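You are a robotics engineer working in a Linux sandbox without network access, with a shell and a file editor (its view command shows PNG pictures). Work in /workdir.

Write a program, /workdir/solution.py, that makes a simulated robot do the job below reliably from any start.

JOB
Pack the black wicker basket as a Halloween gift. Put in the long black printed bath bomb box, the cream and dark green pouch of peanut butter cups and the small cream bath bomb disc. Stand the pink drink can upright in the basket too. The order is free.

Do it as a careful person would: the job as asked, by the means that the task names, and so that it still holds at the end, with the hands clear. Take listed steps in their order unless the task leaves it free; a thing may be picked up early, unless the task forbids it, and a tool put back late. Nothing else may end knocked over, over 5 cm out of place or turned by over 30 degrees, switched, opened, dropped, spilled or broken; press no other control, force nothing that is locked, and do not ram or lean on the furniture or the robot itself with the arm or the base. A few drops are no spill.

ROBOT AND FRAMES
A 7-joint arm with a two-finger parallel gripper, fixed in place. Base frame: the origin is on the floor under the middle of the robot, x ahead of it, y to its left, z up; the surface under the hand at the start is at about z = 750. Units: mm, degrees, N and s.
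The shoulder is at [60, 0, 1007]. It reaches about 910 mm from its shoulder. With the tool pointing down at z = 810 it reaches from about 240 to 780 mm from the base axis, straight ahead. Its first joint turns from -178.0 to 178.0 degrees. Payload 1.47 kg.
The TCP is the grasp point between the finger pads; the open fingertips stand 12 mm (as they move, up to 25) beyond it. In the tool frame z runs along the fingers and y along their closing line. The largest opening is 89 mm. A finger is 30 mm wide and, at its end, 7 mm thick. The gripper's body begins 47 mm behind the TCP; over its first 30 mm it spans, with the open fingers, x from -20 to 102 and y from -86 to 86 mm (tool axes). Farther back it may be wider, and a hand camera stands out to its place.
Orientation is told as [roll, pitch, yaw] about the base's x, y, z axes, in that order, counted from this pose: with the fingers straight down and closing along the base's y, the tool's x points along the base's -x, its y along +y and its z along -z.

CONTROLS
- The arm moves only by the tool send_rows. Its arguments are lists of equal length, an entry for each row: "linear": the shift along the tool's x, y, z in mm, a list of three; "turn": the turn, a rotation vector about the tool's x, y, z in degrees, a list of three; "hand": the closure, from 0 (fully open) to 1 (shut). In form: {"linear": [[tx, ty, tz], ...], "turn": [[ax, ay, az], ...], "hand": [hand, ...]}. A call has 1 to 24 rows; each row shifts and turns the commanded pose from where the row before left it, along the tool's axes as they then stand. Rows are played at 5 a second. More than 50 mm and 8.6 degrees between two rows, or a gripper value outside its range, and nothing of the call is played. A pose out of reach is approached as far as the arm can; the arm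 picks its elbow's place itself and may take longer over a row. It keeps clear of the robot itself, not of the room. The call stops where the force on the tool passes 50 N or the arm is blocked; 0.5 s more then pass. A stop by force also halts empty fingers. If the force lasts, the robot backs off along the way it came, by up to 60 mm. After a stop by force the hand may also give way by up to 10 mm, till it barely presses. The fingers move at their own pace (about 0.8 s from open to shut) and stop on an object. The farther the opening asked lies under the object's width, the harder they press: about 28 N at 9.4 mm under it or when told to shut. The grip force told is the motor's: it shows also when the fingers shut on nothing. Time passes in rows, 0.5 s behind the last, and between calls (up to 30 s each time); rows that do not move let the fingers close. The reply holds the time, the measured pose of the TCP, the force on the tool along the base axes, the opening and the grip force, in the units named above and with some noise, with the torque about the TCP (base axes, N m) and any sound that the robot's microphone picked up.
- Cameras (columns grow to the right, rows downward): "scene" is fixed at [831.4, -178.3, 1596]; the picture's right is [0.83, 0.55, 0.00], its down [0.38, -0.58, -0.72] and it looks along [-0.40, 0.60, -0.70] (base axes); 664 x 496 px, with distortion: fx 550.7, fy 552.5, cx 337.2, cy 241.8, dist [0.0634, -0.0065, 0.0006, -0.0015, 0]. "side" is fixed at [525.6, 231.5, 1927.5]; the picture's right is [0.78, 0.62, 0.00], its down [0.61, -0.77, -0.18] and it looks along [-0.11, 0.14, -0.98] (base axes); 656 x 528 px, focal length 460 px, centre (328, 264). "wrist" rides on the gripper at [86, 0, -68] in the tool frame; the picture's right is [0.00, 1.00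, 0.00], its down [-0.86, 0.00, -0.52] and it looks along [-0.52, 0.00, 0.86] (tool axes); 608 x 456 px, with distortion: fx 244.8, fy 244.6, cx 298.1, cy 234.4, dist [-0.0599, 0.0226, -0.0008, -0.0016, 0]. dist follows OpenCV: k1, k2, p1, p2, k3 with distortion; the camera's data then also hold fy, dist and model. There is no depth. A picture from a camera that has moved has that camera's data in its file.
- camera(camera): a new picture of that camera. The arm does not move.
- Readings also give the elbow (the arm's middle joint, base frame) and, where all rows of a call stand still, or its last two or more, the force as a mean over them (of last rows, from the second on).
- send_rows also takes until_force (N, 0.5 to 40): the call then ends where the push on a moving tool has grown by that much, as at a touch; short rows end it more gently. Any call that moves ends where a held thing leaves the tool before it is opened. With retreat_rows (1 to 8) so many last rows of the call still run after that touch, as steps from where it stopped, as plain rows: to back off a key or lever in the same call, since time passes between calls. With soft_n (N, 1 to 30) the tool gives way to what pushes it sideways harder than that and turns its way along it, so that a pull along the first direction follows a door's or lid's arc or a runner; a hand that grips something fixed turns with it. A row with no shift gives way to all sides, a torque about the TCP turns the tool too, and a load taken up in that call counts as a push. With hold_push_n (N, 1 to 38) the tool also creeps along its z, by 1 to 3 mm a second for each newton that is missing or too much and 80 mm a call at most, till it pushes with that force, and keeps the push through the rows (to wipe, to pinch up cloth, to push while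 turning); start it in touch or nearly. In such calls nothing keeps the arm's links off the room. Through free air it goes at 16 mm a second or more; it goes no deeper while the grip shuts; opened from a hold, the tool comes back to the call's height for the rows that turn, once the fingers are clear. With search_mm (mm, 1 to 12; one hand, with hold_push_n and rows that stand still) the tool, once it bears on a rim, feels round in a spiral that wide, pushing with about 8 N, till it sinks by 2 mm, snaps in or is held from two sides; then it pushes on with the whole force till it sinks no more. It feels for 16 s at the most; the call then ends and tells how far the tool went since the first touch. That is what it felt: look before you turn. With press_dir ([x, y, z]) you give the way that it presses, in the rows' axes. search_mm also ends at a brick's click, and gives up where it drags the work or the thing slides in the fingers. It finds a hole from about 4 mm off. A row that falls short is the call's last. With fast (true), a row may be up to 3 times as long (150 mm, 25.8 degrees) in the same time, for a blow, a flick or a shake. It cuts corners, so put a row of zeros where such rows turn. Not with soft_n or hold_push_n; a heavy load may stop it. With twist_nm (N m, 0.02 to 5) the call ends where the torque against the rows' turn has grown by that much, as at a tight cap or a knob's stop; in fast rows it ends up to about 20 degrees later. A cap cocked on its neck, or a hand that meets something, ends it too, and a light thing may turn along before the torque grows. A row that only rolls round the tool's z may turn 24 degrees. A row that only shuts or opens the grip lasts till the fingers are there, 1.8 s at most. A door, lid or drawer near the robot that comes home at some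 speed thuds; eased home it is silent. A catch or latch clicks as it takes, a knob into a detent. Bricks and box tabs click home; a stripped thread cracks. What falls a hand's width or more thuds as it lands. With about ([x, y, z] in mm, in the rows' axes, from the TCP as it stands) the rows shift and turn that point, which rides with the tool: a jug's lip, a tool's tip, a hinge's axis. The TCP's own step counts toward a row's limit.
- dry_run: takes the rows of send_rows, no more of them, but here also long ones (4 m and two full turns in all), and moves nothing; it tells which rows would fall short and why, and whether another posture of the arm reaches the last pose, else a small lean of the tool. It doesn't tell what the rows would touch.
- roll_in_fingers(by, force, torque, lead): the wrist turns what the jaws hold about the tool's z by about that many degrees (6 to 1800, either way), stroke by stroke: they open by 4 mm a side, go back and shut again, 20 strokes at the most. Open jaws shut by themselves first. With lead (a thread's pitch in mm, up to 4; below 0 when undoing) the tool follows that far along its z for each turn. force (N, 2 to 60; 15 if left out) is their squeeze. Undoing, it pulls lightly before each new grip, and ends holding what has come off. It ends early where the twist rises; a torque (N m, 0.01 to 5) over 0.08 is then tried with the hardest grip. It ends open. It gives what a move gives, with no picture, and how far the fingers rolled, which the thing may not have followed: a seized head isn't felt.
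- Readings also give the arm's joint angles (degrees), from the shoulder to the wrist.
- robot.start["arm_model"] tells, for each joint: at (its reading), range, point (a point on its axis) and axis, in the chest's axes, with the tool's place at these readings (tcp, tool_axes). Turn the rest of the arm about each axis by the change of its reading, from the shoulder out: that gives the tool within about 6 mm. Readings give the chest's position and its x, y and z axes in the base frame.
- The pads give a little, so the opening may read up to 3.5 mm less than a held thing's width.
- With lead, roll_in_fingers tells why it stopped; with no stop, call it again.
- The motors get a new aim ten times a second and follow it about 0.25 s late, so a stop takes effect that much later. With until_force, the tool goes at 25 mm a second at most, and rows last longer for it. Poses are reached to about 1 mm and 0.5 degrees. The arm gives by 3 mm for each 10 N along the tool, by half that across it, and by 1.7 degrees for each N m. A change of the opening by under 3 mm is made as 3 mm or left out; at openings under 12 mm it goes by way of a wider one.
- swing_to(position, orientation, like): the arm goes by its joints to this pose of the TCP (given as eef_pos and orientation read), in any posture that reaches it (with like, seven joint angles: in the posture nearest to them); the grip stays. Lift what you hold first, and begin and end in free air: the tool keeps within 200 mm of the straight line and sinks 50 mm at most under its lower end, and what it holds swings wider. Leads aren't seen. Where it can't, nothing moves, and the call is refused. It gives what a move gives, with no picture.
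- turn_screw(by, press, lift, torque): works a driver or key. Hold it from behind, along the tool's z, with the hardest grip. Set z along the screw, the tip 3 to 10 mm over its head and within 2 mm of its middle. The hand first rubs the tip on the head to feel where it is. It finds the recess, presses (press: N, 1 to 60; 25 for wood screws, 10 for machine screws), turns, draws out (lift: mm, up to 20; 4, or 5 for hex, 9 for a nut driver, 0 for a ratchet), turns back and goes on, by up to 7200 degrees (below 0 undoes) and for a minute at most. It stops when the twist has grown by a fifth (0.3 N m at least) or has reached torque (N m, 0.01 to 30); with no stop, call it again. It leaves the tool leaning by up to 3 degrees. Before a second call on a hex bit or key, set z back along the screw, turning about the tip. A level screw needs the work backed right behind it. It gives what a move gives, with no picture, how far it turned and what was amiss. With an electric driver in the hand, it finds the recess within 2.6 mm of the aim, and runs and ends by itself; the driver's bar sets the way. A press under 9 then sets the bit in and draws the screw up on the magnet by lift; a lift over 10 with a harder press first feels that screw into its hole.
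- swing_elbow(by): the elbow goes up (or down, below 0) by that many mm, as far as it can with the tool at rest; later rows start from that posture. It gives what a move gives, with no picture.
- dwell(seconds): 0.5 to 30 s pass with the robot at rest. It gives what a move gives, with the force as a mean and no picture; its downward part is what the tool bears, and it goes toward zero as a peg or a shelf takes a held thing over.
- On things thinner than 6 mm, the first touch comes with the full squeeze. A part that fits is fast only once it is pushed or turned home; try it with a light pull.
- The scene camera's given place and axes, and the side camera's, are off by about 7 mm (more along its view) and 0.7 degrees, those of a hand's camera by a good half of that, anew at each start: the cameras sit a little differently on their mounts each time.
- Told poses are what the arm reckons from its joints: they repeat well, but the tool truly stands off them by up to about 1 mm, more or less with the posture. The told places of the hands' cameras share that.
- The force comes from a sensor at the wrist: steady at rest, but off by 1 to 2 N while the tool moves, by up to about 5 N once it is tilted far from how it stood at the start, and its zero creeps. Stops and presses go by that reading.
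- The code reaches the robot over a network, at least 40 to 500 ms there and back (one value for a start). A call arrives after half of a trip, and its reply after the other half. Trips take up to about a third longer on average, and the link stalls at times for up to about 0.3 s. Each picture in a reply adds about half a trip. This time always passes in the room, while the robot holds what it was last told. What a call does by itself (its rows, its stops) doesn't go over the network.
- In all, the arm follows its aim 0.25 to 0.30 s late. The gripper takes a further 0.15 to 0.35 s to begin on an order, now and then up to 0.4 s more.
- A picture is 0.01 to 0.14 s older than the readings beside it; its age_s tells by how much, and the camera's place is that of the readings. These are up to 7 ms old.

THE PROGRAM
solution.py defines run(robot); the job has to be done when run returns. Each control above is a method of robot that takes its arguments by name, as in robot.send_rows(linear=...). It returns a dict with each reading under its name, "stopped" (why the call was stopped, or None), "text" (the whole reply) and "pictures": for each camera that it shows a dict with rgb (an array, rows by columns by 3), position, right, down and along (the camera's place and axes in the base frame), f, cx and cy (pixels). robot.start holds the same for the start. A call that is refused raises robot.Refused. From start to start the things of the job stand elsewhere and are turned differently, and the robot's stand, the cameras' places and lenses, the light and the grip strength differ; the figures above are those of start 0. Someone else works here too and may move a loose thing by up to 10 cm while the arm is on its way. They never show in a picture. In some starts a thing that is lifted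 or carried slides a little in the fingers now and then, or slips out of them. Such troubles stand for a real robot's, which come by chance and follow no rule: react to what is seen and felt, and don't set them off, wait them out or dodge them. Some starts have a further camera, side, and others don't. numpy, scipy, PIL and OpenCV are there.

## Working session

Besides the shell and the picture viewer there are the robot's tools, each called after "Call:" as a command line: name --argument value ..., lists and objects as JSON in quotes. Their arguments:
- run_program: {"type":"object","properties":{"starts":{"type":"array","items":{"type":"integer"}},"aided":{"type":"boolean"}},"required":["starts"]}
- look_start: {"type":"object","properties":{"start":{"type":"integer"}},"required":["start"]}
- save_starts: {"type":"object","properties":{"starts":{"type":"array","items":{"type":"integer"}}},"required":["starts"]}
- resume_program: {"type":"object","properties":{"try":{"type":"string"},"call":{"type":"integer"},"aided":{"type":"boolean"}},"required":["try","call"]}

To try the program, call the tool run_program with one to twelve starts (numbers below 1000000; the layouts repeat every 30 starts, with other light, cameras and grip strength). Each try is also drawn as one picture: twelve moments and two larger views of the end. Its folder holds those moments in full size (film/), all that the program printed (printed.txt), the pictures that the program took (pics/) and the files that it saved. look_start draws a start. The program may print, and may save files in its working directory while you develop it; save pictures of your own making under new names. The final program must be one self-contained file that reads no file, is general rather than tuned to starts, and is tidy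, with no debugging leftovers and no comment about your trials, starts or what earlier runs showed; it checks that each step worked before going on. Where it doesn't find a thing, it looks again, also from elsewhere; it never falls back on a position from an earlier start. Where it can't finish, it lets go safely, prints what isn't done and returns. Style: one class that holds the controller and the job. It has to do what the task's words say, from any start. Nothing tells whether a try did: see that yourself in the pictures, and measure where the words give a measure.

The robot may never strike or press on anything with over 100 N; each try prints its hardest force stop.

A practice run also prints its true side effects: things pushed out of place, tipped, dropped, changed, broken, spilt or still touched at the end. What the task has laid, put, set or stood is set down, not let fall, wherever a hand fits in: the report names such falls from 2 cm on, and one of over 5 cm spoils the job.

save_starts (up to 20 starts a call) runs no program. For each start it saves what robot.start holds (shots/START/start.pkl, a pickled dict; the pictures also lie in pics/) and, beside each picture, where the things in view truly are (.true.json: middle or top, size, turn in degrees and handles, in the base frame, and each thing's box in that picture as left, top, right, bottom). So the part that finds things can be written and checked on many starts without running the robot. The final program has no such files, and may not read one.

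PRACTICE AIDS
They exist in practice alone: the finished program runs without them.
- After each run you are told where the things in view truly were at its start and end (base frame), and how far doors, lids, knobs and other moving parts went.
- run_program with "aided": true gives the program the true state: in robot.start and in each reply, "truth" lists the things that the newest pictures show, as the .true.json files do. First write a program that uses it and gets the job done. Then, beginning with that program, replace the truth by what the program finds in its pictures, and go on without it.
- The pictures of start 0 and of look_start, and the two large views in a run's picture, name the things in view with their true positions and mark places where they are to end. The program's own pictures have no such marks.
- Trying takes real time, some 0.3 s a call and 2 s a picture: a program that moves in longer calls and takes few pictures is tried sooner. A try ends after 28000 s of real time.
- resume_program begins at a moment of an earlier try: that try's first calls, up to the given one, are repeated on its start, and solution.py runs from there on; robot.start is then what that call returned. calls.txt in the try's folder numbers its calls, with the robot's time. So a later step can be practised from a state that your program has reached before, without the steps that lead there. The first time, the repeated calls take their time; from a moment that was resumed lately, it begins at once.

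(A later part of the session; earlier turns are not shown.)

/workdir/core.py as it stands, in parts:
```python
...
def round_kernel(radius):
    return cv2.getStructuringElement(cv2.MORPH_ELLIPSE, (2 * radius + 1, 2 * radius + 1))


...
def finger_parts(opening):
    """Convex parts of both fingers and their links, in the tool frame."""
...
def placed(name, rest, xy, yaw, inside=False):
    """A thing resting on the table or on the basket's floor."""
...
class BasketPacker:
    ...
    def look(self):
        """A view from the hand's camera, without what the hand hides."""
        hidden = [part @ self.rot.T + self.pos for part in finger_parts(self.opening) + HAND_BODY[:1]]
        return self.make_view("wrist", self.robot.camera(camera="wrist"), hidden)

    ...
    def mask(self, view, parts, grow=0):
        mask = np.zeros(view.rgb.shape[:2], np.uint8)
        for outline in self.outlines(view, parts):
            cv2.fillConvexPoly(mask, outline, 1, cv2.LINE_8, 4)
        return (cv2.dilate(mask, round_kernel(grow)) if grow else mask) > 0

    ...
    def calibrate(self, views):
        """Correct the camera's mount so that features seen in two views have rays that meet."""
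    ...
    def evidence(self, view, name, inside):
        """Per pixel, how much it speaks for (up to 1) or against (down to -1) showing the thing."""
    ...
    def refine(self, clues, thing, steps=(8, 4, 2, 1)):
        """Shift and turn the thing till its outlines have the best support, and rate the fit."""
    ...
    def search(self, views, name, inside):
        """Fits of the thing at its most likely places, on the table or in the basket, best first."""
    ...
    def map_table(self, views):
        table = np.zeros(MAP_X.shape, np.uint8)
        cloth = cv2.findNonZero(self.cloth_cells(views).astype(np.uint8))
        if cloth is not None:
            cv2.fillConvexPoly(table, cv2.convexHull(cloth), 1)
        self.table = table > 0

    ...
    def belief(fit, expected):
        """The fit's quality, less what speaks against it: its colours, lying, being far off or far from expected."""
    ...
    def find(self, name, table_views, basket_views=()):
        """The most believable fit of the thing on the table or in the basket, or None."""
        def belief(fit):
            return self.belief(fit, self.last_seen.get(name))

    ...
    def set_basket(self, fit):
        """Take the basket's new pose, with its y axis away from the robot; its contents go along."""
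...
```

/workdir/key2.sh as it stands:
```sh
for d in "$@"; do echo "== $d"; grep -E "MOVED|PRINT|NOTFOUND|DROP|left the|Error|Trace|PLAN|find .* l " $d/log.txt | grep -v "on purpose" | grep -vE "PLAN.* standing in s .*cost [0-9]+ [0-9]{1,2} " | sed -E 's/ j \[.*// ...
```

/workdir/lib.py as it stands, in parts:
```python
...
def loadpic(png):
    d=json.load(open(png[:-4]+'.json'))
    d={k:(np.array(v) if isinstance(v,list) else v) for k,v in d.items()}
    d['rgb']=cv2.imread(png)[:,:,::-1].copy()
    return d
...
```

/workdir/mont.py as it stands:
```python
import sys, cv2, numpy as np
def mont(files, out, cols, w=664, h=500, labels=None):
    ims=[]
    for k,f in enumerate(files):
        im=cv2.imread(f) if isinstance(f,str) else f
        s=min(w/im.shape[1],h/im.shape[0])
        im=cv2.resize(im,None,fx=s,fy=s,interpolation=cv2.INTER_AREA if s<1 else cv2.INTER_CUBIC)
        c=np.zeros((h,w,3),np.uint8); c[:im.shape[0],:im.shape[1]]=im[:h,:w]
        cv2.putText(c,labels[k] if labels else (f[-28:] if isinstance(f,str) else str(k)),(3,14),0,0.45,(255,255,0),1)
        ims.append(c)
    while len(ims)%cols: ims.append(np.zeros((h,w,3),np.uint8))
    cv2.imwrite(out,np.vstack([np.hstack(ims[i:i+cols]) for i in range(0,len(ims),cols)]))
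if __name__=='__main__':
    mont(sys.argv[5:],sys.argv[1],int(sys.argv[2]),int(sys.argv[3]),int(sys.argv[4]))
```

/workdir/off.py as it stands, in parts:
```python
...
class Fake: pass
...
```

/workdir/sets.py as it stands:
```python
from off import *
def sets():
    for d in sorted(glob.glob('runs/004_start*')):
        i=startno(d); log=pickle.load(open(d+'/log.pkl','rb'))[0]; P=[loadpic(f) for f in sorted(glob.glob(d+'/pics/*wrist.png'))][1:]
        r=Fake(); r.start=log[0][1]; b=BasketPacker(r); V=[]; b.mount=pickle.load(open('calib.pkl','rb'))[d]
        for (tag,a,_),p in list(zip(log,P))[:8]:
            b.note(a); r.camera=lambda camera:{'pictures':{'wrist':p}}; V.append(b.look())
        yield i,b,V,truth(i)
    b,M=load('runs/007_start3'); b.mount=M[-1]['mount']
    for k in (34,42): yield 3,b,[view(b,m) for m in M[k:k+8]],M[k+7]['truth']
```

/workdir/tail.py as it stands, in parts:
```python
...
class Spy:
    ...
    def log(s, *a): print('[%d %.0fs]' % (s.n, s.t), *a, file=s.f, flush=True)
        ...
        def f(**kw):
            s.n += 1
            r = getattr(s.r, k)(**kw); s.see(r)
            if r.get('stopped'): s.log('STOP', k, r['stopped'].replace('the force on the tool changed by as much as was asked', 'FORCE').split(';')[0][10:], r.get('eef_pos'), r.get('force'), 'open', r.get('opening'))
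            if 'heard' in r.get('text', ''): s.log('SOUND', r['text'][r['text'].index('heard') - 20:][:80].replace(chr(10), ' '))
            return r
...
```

```bash
cd /workdir; grep -vE "unmoved|refit|last " runs/050_start205/log.txt | sed -E 's/ bare.*ERR/ ERR/; s/\.0\b//g; s/ +/ /g' | cut -c1-190 | sed -n 1,45p; cat off.py; ls runs/049_start211/pics | head -8; ls runs/049_start211/pics | wc -l
```

```text
[22 31s] find basket s [413. 314.] y135 q0.93-0.17 ERR [0.3 1.1] yaw 0 tilt 0 z 846 belief 0.77 next 0.21 standing [408.7 250.2]
[22 31s] find pouch s [704. 180.] y86 q0.81-0.16 ERR [2. 3.3] yaw 3 tilt 0 z 847 belief 0.65 next 0.13 standing [-120.8 833. ]
[22 31s] find can s [421. 742.] y0 q0.70-0.07 ERR [0. 0.] yaw 78 tilt 0 z 807 belief 0.62 next -0.22 lying [702.3 -18.4]
[22 31s] find disc s [217. 513.] y143 q0.81-0.07 ERR [-0. -1.] yaw 2 tilt 0 z 773 belief 0.75 next 0.11 standing [420.3 732.2]
[22 31s] find box s [662. 539.] y30 q0.72-0.01 ERR [2.1 0.4] yaw 0 tilt 0 z 804 belief 0.71 next -0.05 standing [278. 993.]
[22 31s] PLAN disc standing in s z [-17. 0.] w 16 room 42 cost 11 27 j [ 76. 30. 0. 108. -12. 47. -58.] 7s
[32 60s] open_to 0 tcp [216.7 512.5 783.7] open 16 gf 22 j [ 75. 30. 1. 108. -13. 47. -58.] | at [216, 512, 774] tilt 0 slide [ 0.3 -0.8 0.2]
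[32 60s] LOW 80:19 240:160
[37 71s] load 0.6 1023.6
[37 71s] lower tcp [ 305.8 337. 1023.6] open 16 gf 22 j [ 60. -5. -9. 112. 5. 81. 35.] | at [307, 337, 1013] tilt 0 slide [1.3 0.3 0.9]
[39 84s] STOP send_rows row 18: FORCE [307.8, 337.5, 789.8] [0.1, 0, 0.7] open 16
[40 85s] open_to 30 tcp [307.8 337.5 789.8] open 30 gf 0 j [ 65. 14. -14. 132. 13. 44. 26.] | at [309, 337, 779] tilt 0 slide [1.2 0.8 1.1]
[47 99s] PLAN box standing in s z [42. -0.] w 36 room 98 cost 15 61 j [43. 66. 0. 45. -8. 45. 17.] 1s
[57 118s] open_to 0 tcp [661.2 540.2 830.1] open 35.5 gf 22 j [44. 66. -2. 45. -6. 44. 17.] | at [660, 539, 804] tilt 0 slide [-1.3 0.4 -1.5]
[57 118s] LOW 194:325
[61 126s] load 0.6 1024.8
[61 126s] lower tcp [ 404.2 304.1 1024.8] open 35.5 gf 22 j [ 12. -3. 17. 113. 27. 75. -105.] | at [406, 302, 999] tilt 1 slide [-2.2 0.3 -2.2]
[63 137s] STOP send_rows row 18: FORCE [404.1, 305.1, 836.1] [0.2, 0.4, 0.8] open 35.5
[64 139s] open_to 50 tcp [403.2 305. 836. ] open 49.5 gf 0 j [ 14. 12. 18. 128. 30. 47. -116.] | at [404, 302, 810] tilt 0 slide [-2.4 -1.1 -2.1]
[71 156s] PLAN can standing in s z [25. 43.] w 66 room 98 cost 22 108 j [64. 67. 0. 46. -4. 38. 7.] 1s
[81 173s] open_to 0 tcp [422. 744.6 841.5] open 65.5 gf 22 j [64. 68. 0. 43. -4. 39. 7.] | at [421, 742, 807] tilt 0 slide [-2.7 0.3 -0.8]
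[81 173s] LOW 43:158 193:190
[83 177s] STOP send_rows row 7: the held thing left the tool [427.5, 596.3, 884.3] [0.2, -0.1, 0.2] open 0
[83 177s] PRINT Setback: stopped in row 7: the held thing left the tool; the commanded pose is now the measured one.
[99 203s] PRINT Setback: the arm fell short of a pose.
[122 235s] find basket s [413. 314.] y135 q0.92-0.14 ERR [0.5 1.4] yaw 0 tilt 0 z 846 belief 0.90 next 0.36 standing [408.6 248.5]
[126 246s] find pouch s [703. 181.] y87 q0.78-0.17 ERR [2.9 4.1] yaw 4 tilt 0 z 847 belief 0.73 next 0.17 standing [-123.9 833.7]
[126 246s] find can s [431. 656.] y0 q0.69-0.05 ERR [0. 1.] yaw 48 tilt 0 z 807 belief 0.76 next -0.24 standing [707. 168.]
[126 246s] PLAN can standing in s z [17. 30.] w 66 room 42 cost 10 62 j [61. 52. 0. 68. -0. 40. 1.] 3s
[136 268s] open_to 0 tcp [430.8 656.6 835.5] open 65.9 gf 22 j [60. 52. 1. 68. -1. 40. 1.] | at [431, 655, 807] tilt 0 slide [-1.6 1.1 0.5]
[136 268s] LOW 42:71 192:181
[140 276s] load 3.1 1028.1
[140 276s] lower tcp [ 411.8 406.1 1028.1] open 65.5 gf 22 j [ 57. -2. -5. 115. -10. 49. 26.] | at [412, 405, 971] tilt 1 slide [-10.2 0.8 27.8]
[142 285s] STOP send_rows row 8: FORCE [411.8, 405.7, 870.2] [0.6, 0.6, -2.1] open 65.5
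[143 287s] STOP send_rows row 2: FORCE [412.1, 406, 870.2] [0.5, 0.5, -1.9] open 65.5
[144 288s] open_to 80 tcp [412.1 406.1 870.3] open 80.3 gf 0 j [ 55. 10. -5. 129. -15. 23. 33.] | at [412, 405, 813] tilt 0 slide [-11. 1.1 27.7]
[151 301s] PLAN pouch standing in s z [0. 0.] w 2 room 61 cost 7 27 j [ 16. 44. 0. 60. 0. 76. -71.] 1s
[161 319s] open_to 0 tcp [707.1 180.6 926.7] open 1.2 gf 18 j [ 15. 45. 0. 58. -0. 76. -73.] | at [709, 179, 846] tilt None slide [-1.6 1.8 1.2]
[161 319s] LOW 115:10 138:11 161:13 184:14 207:15 230:17 253:208
[166 330s] load 1.9 1179.5
[166 330s] lower tcp [ 494.3 308.2 1179.5] open 1.6 gf 19 j [ 42. 19. -10. 57. 3. 105. 78.] | at [493, 309, 1087] tilt None slide [-1.5 -0.1 13. ]
[168 344s] STOP send_rows row 19: FORCE [494.5, 306.9, 938.6] [0.6, 0.9, 0.8] open 1.6
[170 348s] open_to 89 tcp [493.8 306.9 922.2] open 88.5 gf 0 j [ 42. 14. -7. 107. 2. 60. 78.] | at [507, 311, 850] tilt None slide [ 6.6 -12.5 -7.4]
[172 351s] load -0.2 941.2
[174 353s] load -0.4 959.4
import sys,time,importlib
from lib import *
import core
from core import *
from mont import mont
TRUE=NAMES
class Fake: pass
def load(d):
    M=pickle.load(open(d+'/views.pkl','rb')); F=sorted(glob.glob(d+'/pics/*wrist.png'))[-len(M):]
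    assert len(M)==len(F),(d,len(M),len(F))
    for m,f in zip(M,F): m['file']=f
    r=Fake(); r.start=M[0]['reply']; return BasketPacker(r),M
def view(b,m,mount='run'):
    b.note(m['reply']); b.held=m['held']; p=loadpic(m['file']); b.robot.camera=lambda camera:{'pictures':{'wrist':p}}
    if not isinstance(mount,str): b.mount=mount
    return b.look()
def true(m,n):
    t=m['truth'][NAMES[n]]; return t
000_scene.json
000_scene.png
000_side.json
000_side.png
000_wrist.json
000_wrist.png
002_wrist.json
002_wrist.png
150
```

View /workdir/runs/049_start211/film.png

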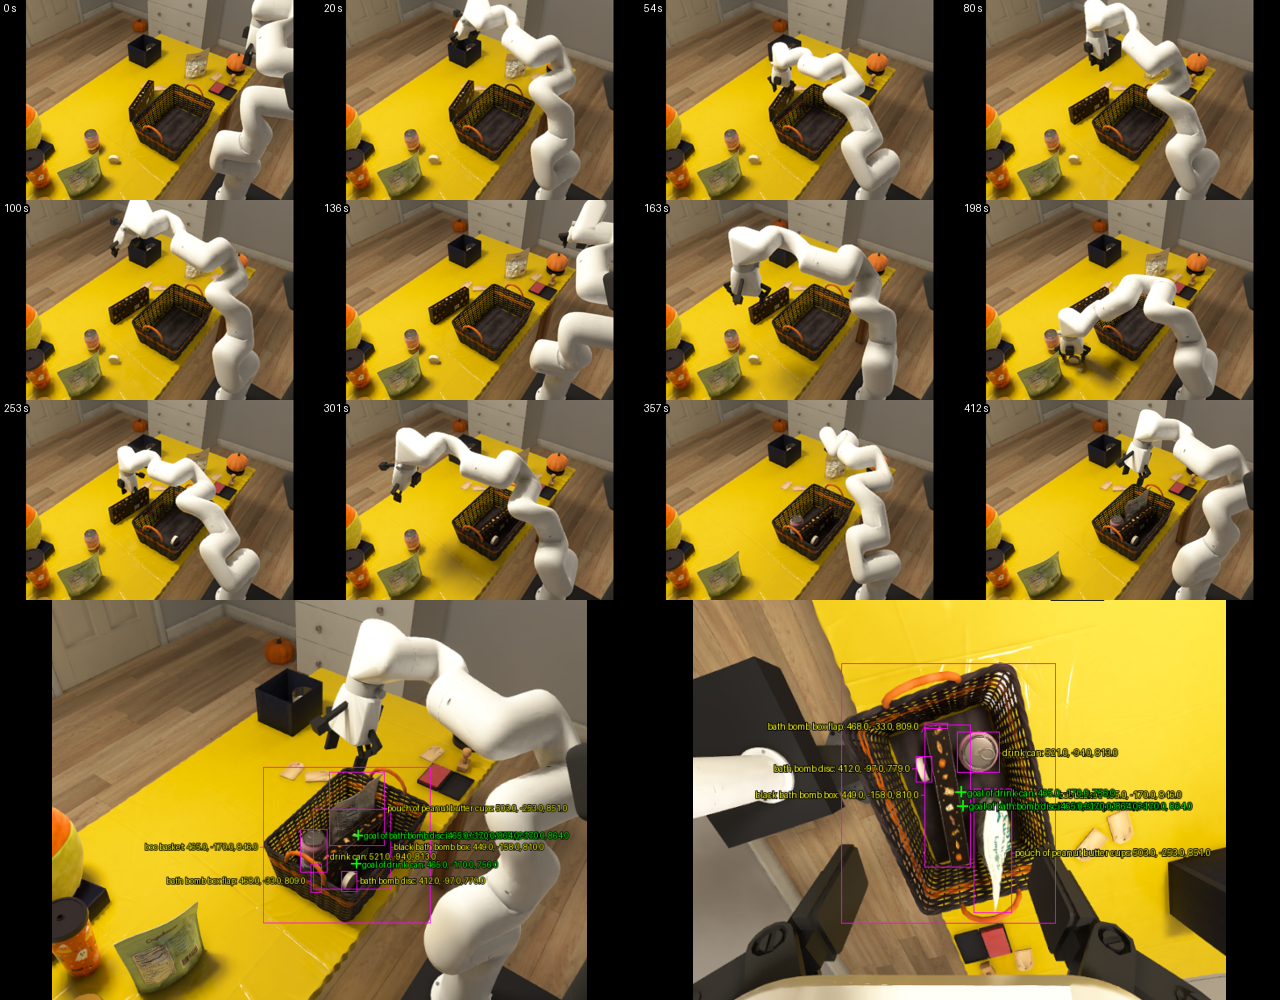

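```bash
cd /workdir; cat > un.py <<'E'
from off import *
CAM=np.c_[[0,1,0],[-0.857,0,-0.515],[-0.515,0,0.857]]
def pics(run): return sorted(glob.glob('runs/%s/pics/*wrist.png'%run))
def fresh():
    r=Fake(); r.start=dict(eef_pos=[0,0,0],orientation=[0,0,0],opening=89); return BasketPacker(r)
def uview(b,f,opening=89):
    p=loadpic(f); R=np.c_[p['right'],p['down'],p['along']]@CAM.T
    b.rot=R; b.pos=np.array(p['position'])-R@[86,0,-68]; b.opening=opening
    b.robot.camera=lambda camera:{'pictures':{'wrist':p}}; return b.look()
E
cat > t_u1.py <<'E'
from un import *
np.set_printoptions(precision=0,suppress=True)
F=pics('049_start211'); print([f[-13:-10] for f in F[:45]])
b=fresh(); V=[uview(b,f) for f in F[1:11]]; b.calibrate(V); print(b.mount.round(2).tolist()); b.map_table(V); b.set_basket(b.find('basket',V))
def show(V):
    for t in sorted(b.search(V,'disc',False),key=lambda t:-b.belief(t,None))[:5]: print(t.rest,t.pos[:2],'y%.0f q%.2f-%.2f bel %.2f px%d'%(t.yaw,t.fill,t.spill,b.belief(t,None),t.pixels))
    t=b.refine([b.evidence(v,'disc',False) for v in V],placed('disc','standing',(582,158),32)); print('true',t.pos[:2],'y%.0f q%.2f-%.2f px%d'%(t.yaw,t.fill,t.spill,t.pixels))
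show(V)
out=[]
for v in V:
    q=v.project@(np.array([582,158,773])-v.eye); x,y=(q[:2]/q[2]).astype(int)
    if q[2]>0 and 30<x<578 and 30<y<426:
        a=v.rgb[y-30:y+30,x-30:x+30]; c=np.uint8(255*np.dstack([v.pink,v.cream,v.green]))[y-30:y+30,x-30:x+30]
        out.append(np.vstack([a,c])); print(v.rgb[y,x],b.cloth_colours['wrist'])
cv2.imwrite('v/a.png',cv2.resize(np.hstack(out),None,fx=3,fy=3,interpolation=cv2.INTER_NEAREST)[...,::-1])
E
python3 t_u1.py
```

```text
['000', '002', '005', '008', '010', '013', '015', '018', '020', '023', '026', '031', '034', '036', '052', '055', '057', '060', '063', '065', '068', '070', '073', '075', '078', '080', '084', '087', '089', '091', '094', '096', '099', '101', '103', '106', '108', '111', '116', '118', '121', '136', '139', '143', '146']
[4.61, 1.68, -0.45, 0.13, 0.01, -0.01]
standing [ 798. -364.] y89 q0.65-0.35 bel 0.30 px3273
standing [400. 670.] y21 q0.99-0.91 bel 0.08 px1854
standing [399. 668.] y20 q0.99-0.91 bel 0.08 px1866
standing [515. 669.] y181 q0.99-0.94 bel 0.05 px1804
lying [ 807. -365.] y0 q0.58-0.27 bel -0.01 px4046
true [584. 158.] y32 q0.33-0.05 px1798
[62 54 49] [252. 207.  36.]
[254 240 194] [252. 207.  36.]
[255 251 234] [252. 207.  36.]
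[186 142  63] [252. 207.  36.]
[60 51 42] [252. 207.  36.]
[255 255 226] [252. 207.  36.]
[49 41 32] [252. 207.  36.]
[214 178 116] [252. 207.  36.]
[240 217 171] [252. 207.  36.]
```

View /workdir/v/a.png

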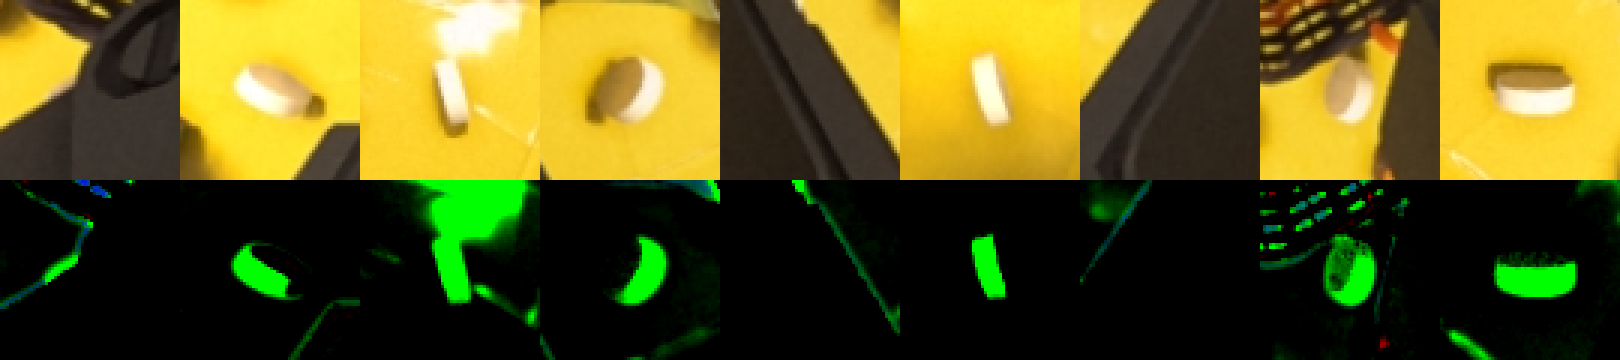

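```bash
cd /workdir; python3 - <<'E'
import glob,re,collections
D={}
for f in sorted(glob.glob('runs/0[3-5]*/log.txt')):
    st=f.split('/')[1]
    if int(st[:3])<38: continue
    for l in open(f):
        m=re.match(r'\[(\d+) .*?\] (find|NOTFOUND) (\w+) (\w).*belief (\S+)(?: next (\S+))?',l)
        if m and int(m[1])<30: D[st.split('_')[1],m[3]]=(float(m[5]),float(m[6] or 0),st)
for n in ('basket','disc','can','box','pouch'):
    L=sorted((v[0]-v[1],v[0],v[2]) for k,v in D.items() if k[1]==n); print(n,len(L),'margin',[(round(a,2),b,c) for a,b,c in L[:5]]); print('   lowest',sorted((b,c) for a,b,c in L)[:5])
E
cat t_find.py; ls runs | wc -l; du -sh runs; df -h . | tail -1
```

```text
basket 52 margin [(0.46, 0.69, '048_start117'), (0.46, 0.64, '044_start87'), (0.46, 0.75, '048_start115'), (0.48, 0.69, '045_start109'), (0.49, 0.7, '044_start60')]
   lowest [(0.64, '044_start87'), (0.64, '044_start89'), (0.67, '044_start63'), (0.67, '050_start220'), (0.68, '044_start68')]
disc 52 margin [(0.06, 0.35, '050_start211'), (0.41, 0.6, '048_start117'), (0.47, 0.65, '044_start60'), (0.48, 0.48, '043_start24'), (0.48, 0.7, '044_start87')]
   lowest [(0.35, '050_start211'), (0.48, '043_start24'), (0.54, '045_start102'), (0.59, '050_start215'), (0.6, '048_start115')]
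can 52 margin [(0.45, 0.42, '050_start211'), (0.57, 0.46, '045_start102'), (0.61, 0.48, '044_start89'), (0.61, 0.49, '045_start106'), (0.61, 0.52, '045_start108')]
   lowest [(0.42, '050_start211'), (0.46, '045_start102'), (0.47, '048_start115'), (0.48, '044_start89'), (0.49, '045_start106')]
box 52 margin [(0.44, 0.64, '044_start68'), (0.48, 0.7, '050_start218'), (0.49, 0.58, '043_start1'), (0.5, 0.7, '048_start112'), (0.5, 0.72, '043_start22')]
   lowest [(0.56, '044_start89'), (0.58, '043_start1'), (0.58, '044_start67'), (0.64, '044_start68'), (0.65, '043_start20')]
pouch 52 margin [(0.06, 0.32, '050_start211'), (0.17, 0.45, '048_start116'), (0.31, 0.56, '050_start217'), (0.32, 0.56, '045_start102'), (0.33, 0.48, '044_start68')]
   lowest [(0.32, '050_start211'), (0.45, '048_start116'), (0.48, '044_start68'), (0.51, '043_start1'), (0.53, '044_start67')]
from sets import *
for i,b,V,T in sets():
    b.map_table(V); out='%d '%i
    for n in ['basket','pouch','can','disc','box']:
        F=b.search(V,n,False); t=T[NAMES[n]]; c=np.array(t['centre']); B=lambda f:b.belief(f,None); F.sort(key=lambda f:-B(f)); f=F[0]
        far=[x for x in F if np.linalg.norm(x.pos[:2]-c[:2])>100]; alt=[x for x in F if x.rest!='standing' and np.linalg.norm(x.pos[:2]-c[:2])<=100]
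        out+='|%s e%.0f %.2f f%.2f a%.2f '%(n,np.linalg.norm(f.pos[:2]-c[:2]),B(f),B(far[0]) if far else -9,B(alt[0]) if alt else -9)
        if n=='basket': b.basket=f
    print(out,flush=True)
174
4.0G	runs
/dev/vda        252G  5.6G   76G   7% /
```

Call:
save_starts --starts '[211,300,301,302,303,304,305,306,307,308,309,310,311,312,313,314,315,316,317,318]'

```text
shots/211: start.pkl, pics/000_scene.true.json, pics/000_wrist.true.json, pics/000_side.true.json
shots/300: start.pkl, pics/000_scene.true.json, pics/000_wrist.true.json, pics/000_side.true.json
shots/301: start.pkl, pics/000_scene.true.json, pics/000_wrist.true.json, pics/000_side.true.json
shots/302: start.pkl, pics/000_scene.true.json, pics/000_wrist.true.json, pics/000_side.true.json
shots/303: start.pkl, pics/000_scene.true.json, pics/000_wrist.true.json, pics/000_side.true.json
shots/304: start.pkl, pics/000_scene.true.json, pics/000_wrist.true.json, pics/000_side.true.json
shots/305: start.pkl, pics/000_scene.true.json, pics/000_wrist.true.json, pics/000_side.true.json
shots/306: start.pkl, pics/000_scene.true.json, pics/000_wrist.true.json, pics/000_side.true.json
shots/307: start.pkl, pics/000_scene.true.json, pics/000_wrist.true.json, pics/000_side.true.json
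shots/308: start.pkl, pics/000_scene.true.json, pics/000_wrist.true.json, pics/000_side.true.json
shots/309: start.pkl, pics/000_scene.true.json, pics/000_wrist.true.json, pics/000_side.true.json
shots/310: start.pkl, pics/000_scene.true.json, pics/000_wrist.true.json, pics/000_side.true.json
shots/311: start.pkl, pics/000_scene.true.json, pics/000_wrist.true.json, pics/000_side.true.json
shots/312: start.pkl, pics/000_scene.true.json, pics/000_wrist.true.json, pics/000_side.true.json
shots/313: start.pkl, pics/000_scene.true.json, pics/000_wrist.true.json, pics/000_side.true.json
shots/314: start.pkl, pics/000_scene.true.json, pics/000_wrist.true.json, pics/000_side.true.json
shots/315: start.pkl, pics/000_scene.true.json, pics/000_wrist.true.json, pics/000_side.true.json
shots/316: start.pkl, pics/000_scene.true.json, pics/000_wrist.true.json, pics/000_side.true.json
shots/317: start.pkl, pics/000_scene.true.json, pics/000_wrist.true.json, pics/000_side.true.json
shots/318: start.pkl, pics/000_scene.true.json, pics/000_wrist.true.json, pics/000_side.true.json
```

```bash
cd /workdir; cat sets.py lib.py mont.py; ls shots/211 shots/211/pics
```

```text
from off import *
def sets():
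    for d in sorted(glob.glob('runs/004_start*')):
        i=startno(d); log=pickle.load(open(d+'/log.pkl','rb'))[0]; P=[loadpic(f) for f in sorted(glob.glob(d+'/pics/*wrist.png'))][1:]
        r=Fake(); r.start=log[0][1]; b=BasketPacker(r); V=[]; b.mount=pickle.load(open('calib.pkl','rb'))[d]
        for (tag,a,_),p in list(zip(log,P))[:8]:
            b.note(a); r.camera=lambda camera:{'pictures':{'wrist':p}}; V.append(b.look())
        yield i,b,V,truth(i)
    b,M=load('runs/007_start3'); b.mount=M[-1]['mount']
    for k in (34,42): yield 3,b,[view(b,m) for m in M[k:k+8]],M[k+7]['truth']
import json, glob, pickle, numpy as np, cv2
from scipy.spatial.transform import Rotation as Ro
np.set_printoptions(precision=2,suppress=True,linewidth=200)
def loadpic(png):
    d=json.load(open(png[:-4]+'.json'))
    d={k:(np.array(v) if isinstance(v,list) else v) for k,v in d.items()}
    d['rgb']=cv2.imread(png)[:,:,::-1].copy()
    return d
def proj(p,X):
    X=np.asarray(X,float).reshape(-1,3)-p['position']
    z=X@p['along']; x=X@p['right']/z; y=X@p['down']/z
    k1,k2,p1,p2,k3=p.get('dist',np.zeros(5))
    r2=x*x+y*y; g=1+k1*r2+k2*r2*r2
    return np.c_[p['f']*(x*g+2*p1*x*y+p2*(r2+2*x*x))+p['cx'],p.get('fy',p['f'])*(y*g+p1*(r2+2*y*y)+2*p2*x*y)+p['cy']]
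def ray(p,u,v):
    K=np.array([[p['f'],0,p['cx']],[0,p.get('fy',p['f']),p['cy']],[0,0,1]])
    x,y=cv2.undistortPoints(np.array([[[u,v]]],float),K,np.array(p.get('dist',np.zeros(5)),float))[0,0]
    d=p['right']*x+p['down']*y+p['along']; return d/np.linalg.norm(d)
def truth(i):
    th={}
    for f in glob.glob(f'/workdir/shots/{i%30}/pics/*.true.json'):
        for t in json.load(open(f))['things']: th[t['name']]=t
    return th
def views(d,cal=True):
    x=pickle.load(open('/workdir/calib.pkl','rb')).get(d,np.zeros(6)) if cal else np.zeros(6)
    out=[]
    for f in sorted(glob.glob(d+'/pics/*wrist.png')):
        p=loadpic(f); A=np.c_[p['right'],p['down'],p['along']]
        p['position']=p['position']+A@x[:3]; A=A@Ro.from_rotvec(x[3:],degrees=True).as_matrix()
        p['right'],p['down'],p['along']=A.T; p['file']=f; out.append(p)
    return out
def Rz(a): return Ro.from_euler('z',a,degrees=True).as_matrix()
NAMES=dict(disc='bath bomb disc',can='drink can',box='black bath bomb box',pouch='pouch of peanut butter cups',basket='boo basket')
def tpose(i,n):
    t=truth(i)[NAMES[n]]; return np.array([*t['centre'][:2],750.]),Rz(t['yaw'])
def startno(d): return int(d.split('start')[1].split('/')[0].split('_')[0])
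import sys, cv2, numpy as np
def mont(files, out, cols, w=664, h=500, labels=None):
    ims=[]
    for k,f in enumerate(files):
        im=cv2.imread(f) if isinstance(f,str) else f
        s=min(w/im.shape[1],h/im.shape[0])
        im=cv2.resize(im,None,fx=s,fy=s,interpolation=cv2.INTER_AREA if s<1 else cv2.INTER_CUBIC)
        c=np.zeros((h,w,3),np.uint8); c[:im.shape[0],:im.shape[1]]=im[:h,:w]
        cv2.putText(c,labels[k] if labels else (f[-28:] if isinstance(f,str) else str(k)),(3,14),0,0.45,(255,255,0),1)
        ims.append(c)
    while len(ims)%cols: ims.append(np.zeros((h,w,3),np.uint8))
    cv2.imwrite(out,np.vstack([np.hstack(ims[i:i+cols]) for i in range(0,len(ims),cols)]))
if __name__=='__main__':
    mont(sys.argv[5:],sys.argv[1],int(sys.argv[2]),int(sys.argv[3]),int(sys.argv[4]))
shots/211:
pics
start.pkl

shots/211/pics:
000_scene.json
000_scene.png
000_scene.true.json
000_side.json
000_side.png
000_side.true.json
000_wrist.json
000_wrist.png
000_wrist.true.json
```

Call:
save_starts --starts '[319,320,321,322,323,324,325,326,327,328,329,330,331,332,333,334,335,336,337,338]'

```text
shots/319: start.pkl, pics/000_scene.true.json, pics/000_wrist.true.json, pics/000_side.true.json
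shots/320: start.pkl, pics/000_scene.true.json, pics/000_wrist.true.json, pics/000_side.true.json
shots/321: start.pkl, pics/000_scene.true.json, pics/000_wrist.true.json, pics/000_side.true.json
shots/322: start.pkl, pics/000_scene.true.json, pics/000_wrist.true.json, pics/000_side.true.json
shots/323: start.pkl, pics/000_scene.true.json, pics/000_wrist.true.json, pics/000_side.true.json
shots/324: start.pkl, pics/000_scene.true.json, pics/000_wrist.true.json, pics/000_side.true.json
shots/325: start.pkl, pics/000_scene.true.json, pics/000_wrist.true.json, pics/000_side.true.json
shots/326: start.pkl, pics/000_scene.true.json, pics/000_wrist.true.json, pics/000_side.true.json
shots/327: start.pkl, pics/000_scene.true.json, pics/000_wrist.true.json, pics/000_side.true.json
shots/328: start.pkl, pics/000_scene.true.json, pics/000_wrist.true.json, pics/000_side.true.json
shots/329: start.pkl, pics/000_scene.true.json, pics/000_wrist.true.json, pics/000_side.true.json
shots/330: start.pkl, pics/000_scene.true.json, pics/000_wrist.true.json, pics/000_side.true.json
shots/331: start.pkl, pics/000_scene.true.json, pics/000_wrist.true.json, pics/000_side.true.json
shots/332: start.pkl, pics/000_scene.true.json, pics/000_wrist.true.json, pics/000_side.true.json
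shots/333: start.pkl, pics/000_scene.true.json, pics/000_wrist.true.json, pics/000_side.true.json
shots/334: start.pkl, pics/000_scene.true.json, pics/000_wrist.true.json, pics/000_side.true.json
shots/335: start.pkl, pics/000_scene.true.json, pics/000_wrist.true.json, pics/000_side.true.json
shots/336: start.pkl, pics/000_scene.true.json, pics/000_wrist.true.json, pics/000_side.true.json
shots/337: start.pkl, pics/000_scene.true.json, pics/000_wrist.true.json, pics/000_side.true.json
shots/338: start.pkl, pics/000_scene.true.json, pics/000_wrist.true.json, pics/000_side.true.json
```

Call:
save_starts --starts '[339,340,341,342,343,344,345,346,347,348,349,350,351,352,353,354,355,356,357,358]'

```text
shots/339: start.pkl, pics/000_scene.true.json, pics/000_wrist.true.json, pics/000_side.true.json
shots/340: start.pkl, pics/000_scene.true.json, pics/000_wrist.true.json, pics/000_side.true.json
shots/341: start.pkl, pics/000_scene.true.json, pics/000_wrist.true.json, pics/000_side.true.json
shots/342: start.pkl, pics/000_scene.true.json, pics/000_wrist.true.json, pics/000_side.true.json
shots/343: start.pkl, pics/000_scene.true.json, pics/000_wrist.true.json, pics/000_side.true.json
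shots/344: start.pkl, pics/000_scene.true.json, pics/000_wrist.true.json, pics/000_side.true.json
shots/345: start.pkl, pics/000_scene.true.json, pics/000_wrist.true.json, pics/000_side.true.json
shots/346: start.pkl, pics/000_scene.true.json, pics/000_wrist.true.json, pics/000_side.true.json
shots/347: start.pkl, pics/000_scene.true.json, pics/000_wrist.true.json, pics/000_side.true.json
shots/348: start.pkl, pics/000_scene.true.json, pics/000_wrist.true.json, pics/000_side.true.json
shots/349: start.pkl, pics/000_scene.true.json, pics/000_wrist.true.json, pics/000_side.true.json
shots/350: start.pkl, pics/000_scene.true.json, pics/000_wrist.true.json, pics/000_side.true.json
shots/351: start.pkl, pics/000_scene.true.json, pics/000_wrist.true.json, pics/000_side.true.json
shots/352: start.pkl, pics/000_scene.true.json, pics/000_wrist.true.json, pics/000_side.true.json
shots/353: start.pkl, pics/000_scene.true.json, pics/000_wrist.true.json, pics/000_side.true.json
shots/354: start.pkl, pics/000_scene.true.json, pics/000_wrist.true.json, pics/000_side.true.json
shots/355: start.pkl, pics/000_scene.true.json, pics/000_wrist.true.json, pics/000_side.true.json
shots/356: start.pkl, pics/000_scene.true.json, pics/000_wrist.true.json, pics/000_side.true.json
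shots/357: start.pkl, pics/000_scene.true.json, pics/000_wrist.true.json, pics/000_side.true.json
shots/358: start.pkl, pics/000_scene.true.json, pics/000_wrist.true.json, pics/000_side.true.json
```

Call:
save_starts --starts '[359,360,361,362,363,364,365,366,367,368,369,370,371,372,373,374,375,376,377,378]'

```text
shots/359: start.pkl, pics/000_scene.true.json, pics/000_wrist.true.json, pics/000_side.true.json
shots/360: start.pkl, pics/000_scene.true.json, pics/000_wrist.true.json, pics/000_side.true.json
shots/361: start.pkl, pics/000_scene.true.json, pics/000_wrist.true.json, pics/000_side.true.json
shots/362: start.pkl, pics/000_scene.true.json, pics/000_wrist.true.json, pics/000_side.true.json
shots/363: start.pkl, pics/000_scene.true.json, pics/000_wrist.true.json, pics/000_side.true.json
shots/364: start.pkl, pics/000_scene.true.json, pics/000_wrist.true.json, pics/000_side.true.json
shots/365: start.pkl, pics/000_scene.true.json, pics/000_wrist.true.json, pics/000_side.true.json
shots/366: start.pkl, pics/000_scene.true.json, pics/000_wrist.true.json, pics/000_side.true.json
shots/367: start.pkl, pics/000_scene.true.json, pics/000_wrist.true.json, pics/000_side.true.json
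shots/368: start.pkl, pics/000_scene.true.json, pics/000_wrist.true.json, pics/000_side.true.json
shots/369: start.pkl, pics/000_scene.true.json, pics/000_wrist.true.json, pics/000_side.true.json
shots/370: start.pkl, pics/000_scene.true.json, pics/000_wrist.true.json, pics/000_side.true.json
shots/371: start.pkl, pics/000_scene.true.json, pics/000_wrist.true.json, pics/000_side.true.json
shots/372: start.pkl, pics/000_scene.true.json, pics/000_wrist.true.json, pics/000_side.true.json
shots/373: start.pkl, pics/000_scene.true.json, pics/000_wrist.true.json, pics/000_side.true.json
shots/374: start.pkl, pics/000_scene.true.json, pics/000_wrist.true.json, pics/000_side.true.json
shots/375: start.pkl, pics/000_scene.true.json, pics/000_wrist.true.json, pics/000_side.true.json
shots/376: start.pkl, pics/000_scene.true.json, pics/000_wrist.true.json, pics/000_side.true.json
shots/377: start.pkl, pics/000_scene.true.json, pics/000_wrist.true.json, pics/000_side.true.json
shots/378: start.pkl, pics/000_scene.true.json, pics/000_wrist.true.json, pics/000_side.true.json
```

Call:
save_starts --starts '[379,380,381,382,383,384,385,386,387,388,389,390,391,392,393,394,395,396,397,398]'

```text
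shots/379: start.pkl, pics/000_scene.true.json, pics/000_wrist.true.json, pics/000_side.true.json
shots/380: start.pkl, pics/000_scene.true.json, pics/000_wrist.true.json, pics/000_side.true.json
shots/381: start.pkl, pics/000_scene.true.json, pics/000_wrist.true.json, pics/000_side.true.json
shots/382: start.pkl, pics/000_scene.true.json, pics/000_wrist.true.json, pics/000_side.true.json
shots/383: start.pkl, pics/000_scene.true.json, pics/000_wrist.true.json, pics/000_side.true.json
shots/384: start.pkl, pics/000_scene.true.json, pics/000_wrist.true.json, pics/000_side.true.json
shots/385: start.pkl, pics/000_scene.true.json, pics/000_wrist.true.json, pics/000_side.true.json
shots/386: start.pkl, pics/000_scene.true.json, pics/000_wrist.true.json, pics/000_side.true.json
shots/387: start.pkl, pics/000_scene.true.json, pics/000_wrist.true.json, pics/000_side.true.json
shots/388: start.pkl, pics/000_scene.true.json, pics/000_wrist.true.json, pics/000_side.true.json
shots/389: start.pkl, pics/000_scene.true.json, pics/000_wrist.true.json, pics/000_side.true.json
shots/390: start.pkl, pics/000_scene.true.json, pics/000_wrist.true.json, pics/000_side.true.json
shots/391: start.pkl, pics/000_scene.true.json, pics/000_wrist.true.json, pics/000_side.true.json
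shots/392: start.pkl, pics/000_scene.true.json, pics/000_wrist.true.json, pics/000_side.true.json
shots/393: start.pkl, pics/000_scene.true.json, pics/000_wrist.true.json, pics/000_side.true.json
shots/394: start.pkl, pics/000_scene.true.json, pics/000_wrist.true.json, pics/000_side.true.json
shots/395: start.pkl, pics/000_scene.true.json, pics/000_wrist.true.json, pics/000_side.true.json
shots/396: start.pkl, pics/000_scene.true.json, pics/000_wrist.true.json, pics/000_side.true.json
shots/397: start.pkl, pics/000_scene.true.json, pics/000_wrist.true.json, pics/000_side.true.json
shots/398: start.pkl, pics/000_scene.true.json, pics/000_wrist.true.json, pics/000_side.true.json
```

```bash
cd /workdir; cat > t_light.py <<'E'
from un import *
rows=[]
for d in sorted(glob.glob('shots/*'),key=lambda d:int(d[6:])):
    f=d+'/pics/000_wrist.png'; b=fresh(); v=uview(b,f); rgb=v.rgb.astype(float)
    c=b.cloth_colours.get('wrist',np.zeros(3)); fm=cv2.erode(np.uint8(b.mask(v,[p@b.rot.T+b.pos for p in finger_parts(89)])&(v.rgb.max(2)>0)&(v.rgb.max(2)<110)),round_kernel(4))>0
    g=np.median(rgb[fm],0); sat=((rgb[...,0]>250)&(v.cloth>0.5)).sum()/(v.cloth>0.5).sum()
    rows.append([int(d[6:]),*c,*g,sat,c[1]/c[0],c[2]/c[1],g[1]/g[0],g[2]/g[1],g[0]/c[0]])
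R=np.array(rows); np.save('cache/light.npy',R); N='start cR cG cB fR fG fB sat c_g c_b f_g f_b f/c'.split()
for k in range(1,13):
    o=R[np.argsort(R[:,k])]; print(N[k],'211: %.2f'%R[R[:,0]==211][0,k],'med %.2f'%np.median(R[:,k]),'low',[(int(r[0]),round(float(r[k]),2)) for r in o[:4]],'high',[(int(r[0]),round(float(r[k]),2)) for r in o[-4:]])
E
python3 t_light.py
```

```text
cR 211: 245.00 med 199.50 low [(309, 139.0), (39, 146.0), (381, 148.0), (351, 148.0)] high [(24, 254.0), (36, 254.0), (337, 255.0), (341, 255.0)]
cG 211: 196.00 med 161.50 low [(351, 117.0), (309, 119.0), (39, 121.0), (22, 122.0)] high [(328, 216.0), (337, 217.0), (36, 218.0), (343, 221.0)]
cB 211: 30.00 med 16.00 low [(375, 5.0), (378, 5.0), (322, 7.0), (339, 7.0)] high [(328, 36.0), (36, 36.0), (364, 41.0), (343, 49.0)]
fR 211: 36.00 med 32.00 low [(26, 19.0), (322, 19.0), (349, 19.0), (2, 21.0)] high [(339, 47.0), (31, 48.0), (15, 50.0), (311, 50.0)]
fG 211: 31.00 med 28.00 low [(322, 14.0), (349, 17.0), (332, 18.0), (386, 18.0)] high [(321, 42.0), (311, 44.0), (375, 45.0), (15, 46.0)]
fB 211: 25.00 med 23.00 low [(322, 11.0), (332, 12.0), (386, 13.0), (320, 13.0)] high [(27, 38.0), (15, 38.0), (321, 40.0), (375, 42.0)]
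sat 211: 0.36 med 0.00 low [(3, 0.0), (2, 0.0), (7, 0.0), (5, 0.0)] high [(36, 0.59), (8, 0.59), (341, 0.62), (337, 0.72)]
c_g 211: 0.80 med 0.81 low [(322, 0.73), (355, 0.76), (339, 0.76), (354, 0.76)] high [(27, 0.86), (357, 0.88), (328, 0.88), (343, 0.9)]
c_b 211: 0.15 med 0.10 low [(378, 0.03), (375, 0.04), (386, 0.04), (339, 0.05)] high [(11, 0.17), (336, 0.19), (364, 0.21), (343, 0.22)]
f_g 211: 0.86 med 0.88 low [(322, 0.74), (355, 0.77), (302, 0.79), (301, 0.79)] high [(27, 0.98), (321, 0.98), (375, 0.98), (26, 1.0)]
f_b 211: 0.81 med 0.82 low [(34, 0.67), (332, 0.67), (16, 0.68), (4, 0.68)] high [(1, 0.94), (345, 0.94), (321, 0.95), (20, 0.96)]
f/c 211: 0.15 med 0.16 low [(386, 0.1), (322, 0.1), (378, 0.11), (384, 0.12)] high [(15, 0.27), (351, 0.27), (375, 0.29), (381, 0.29)]
```

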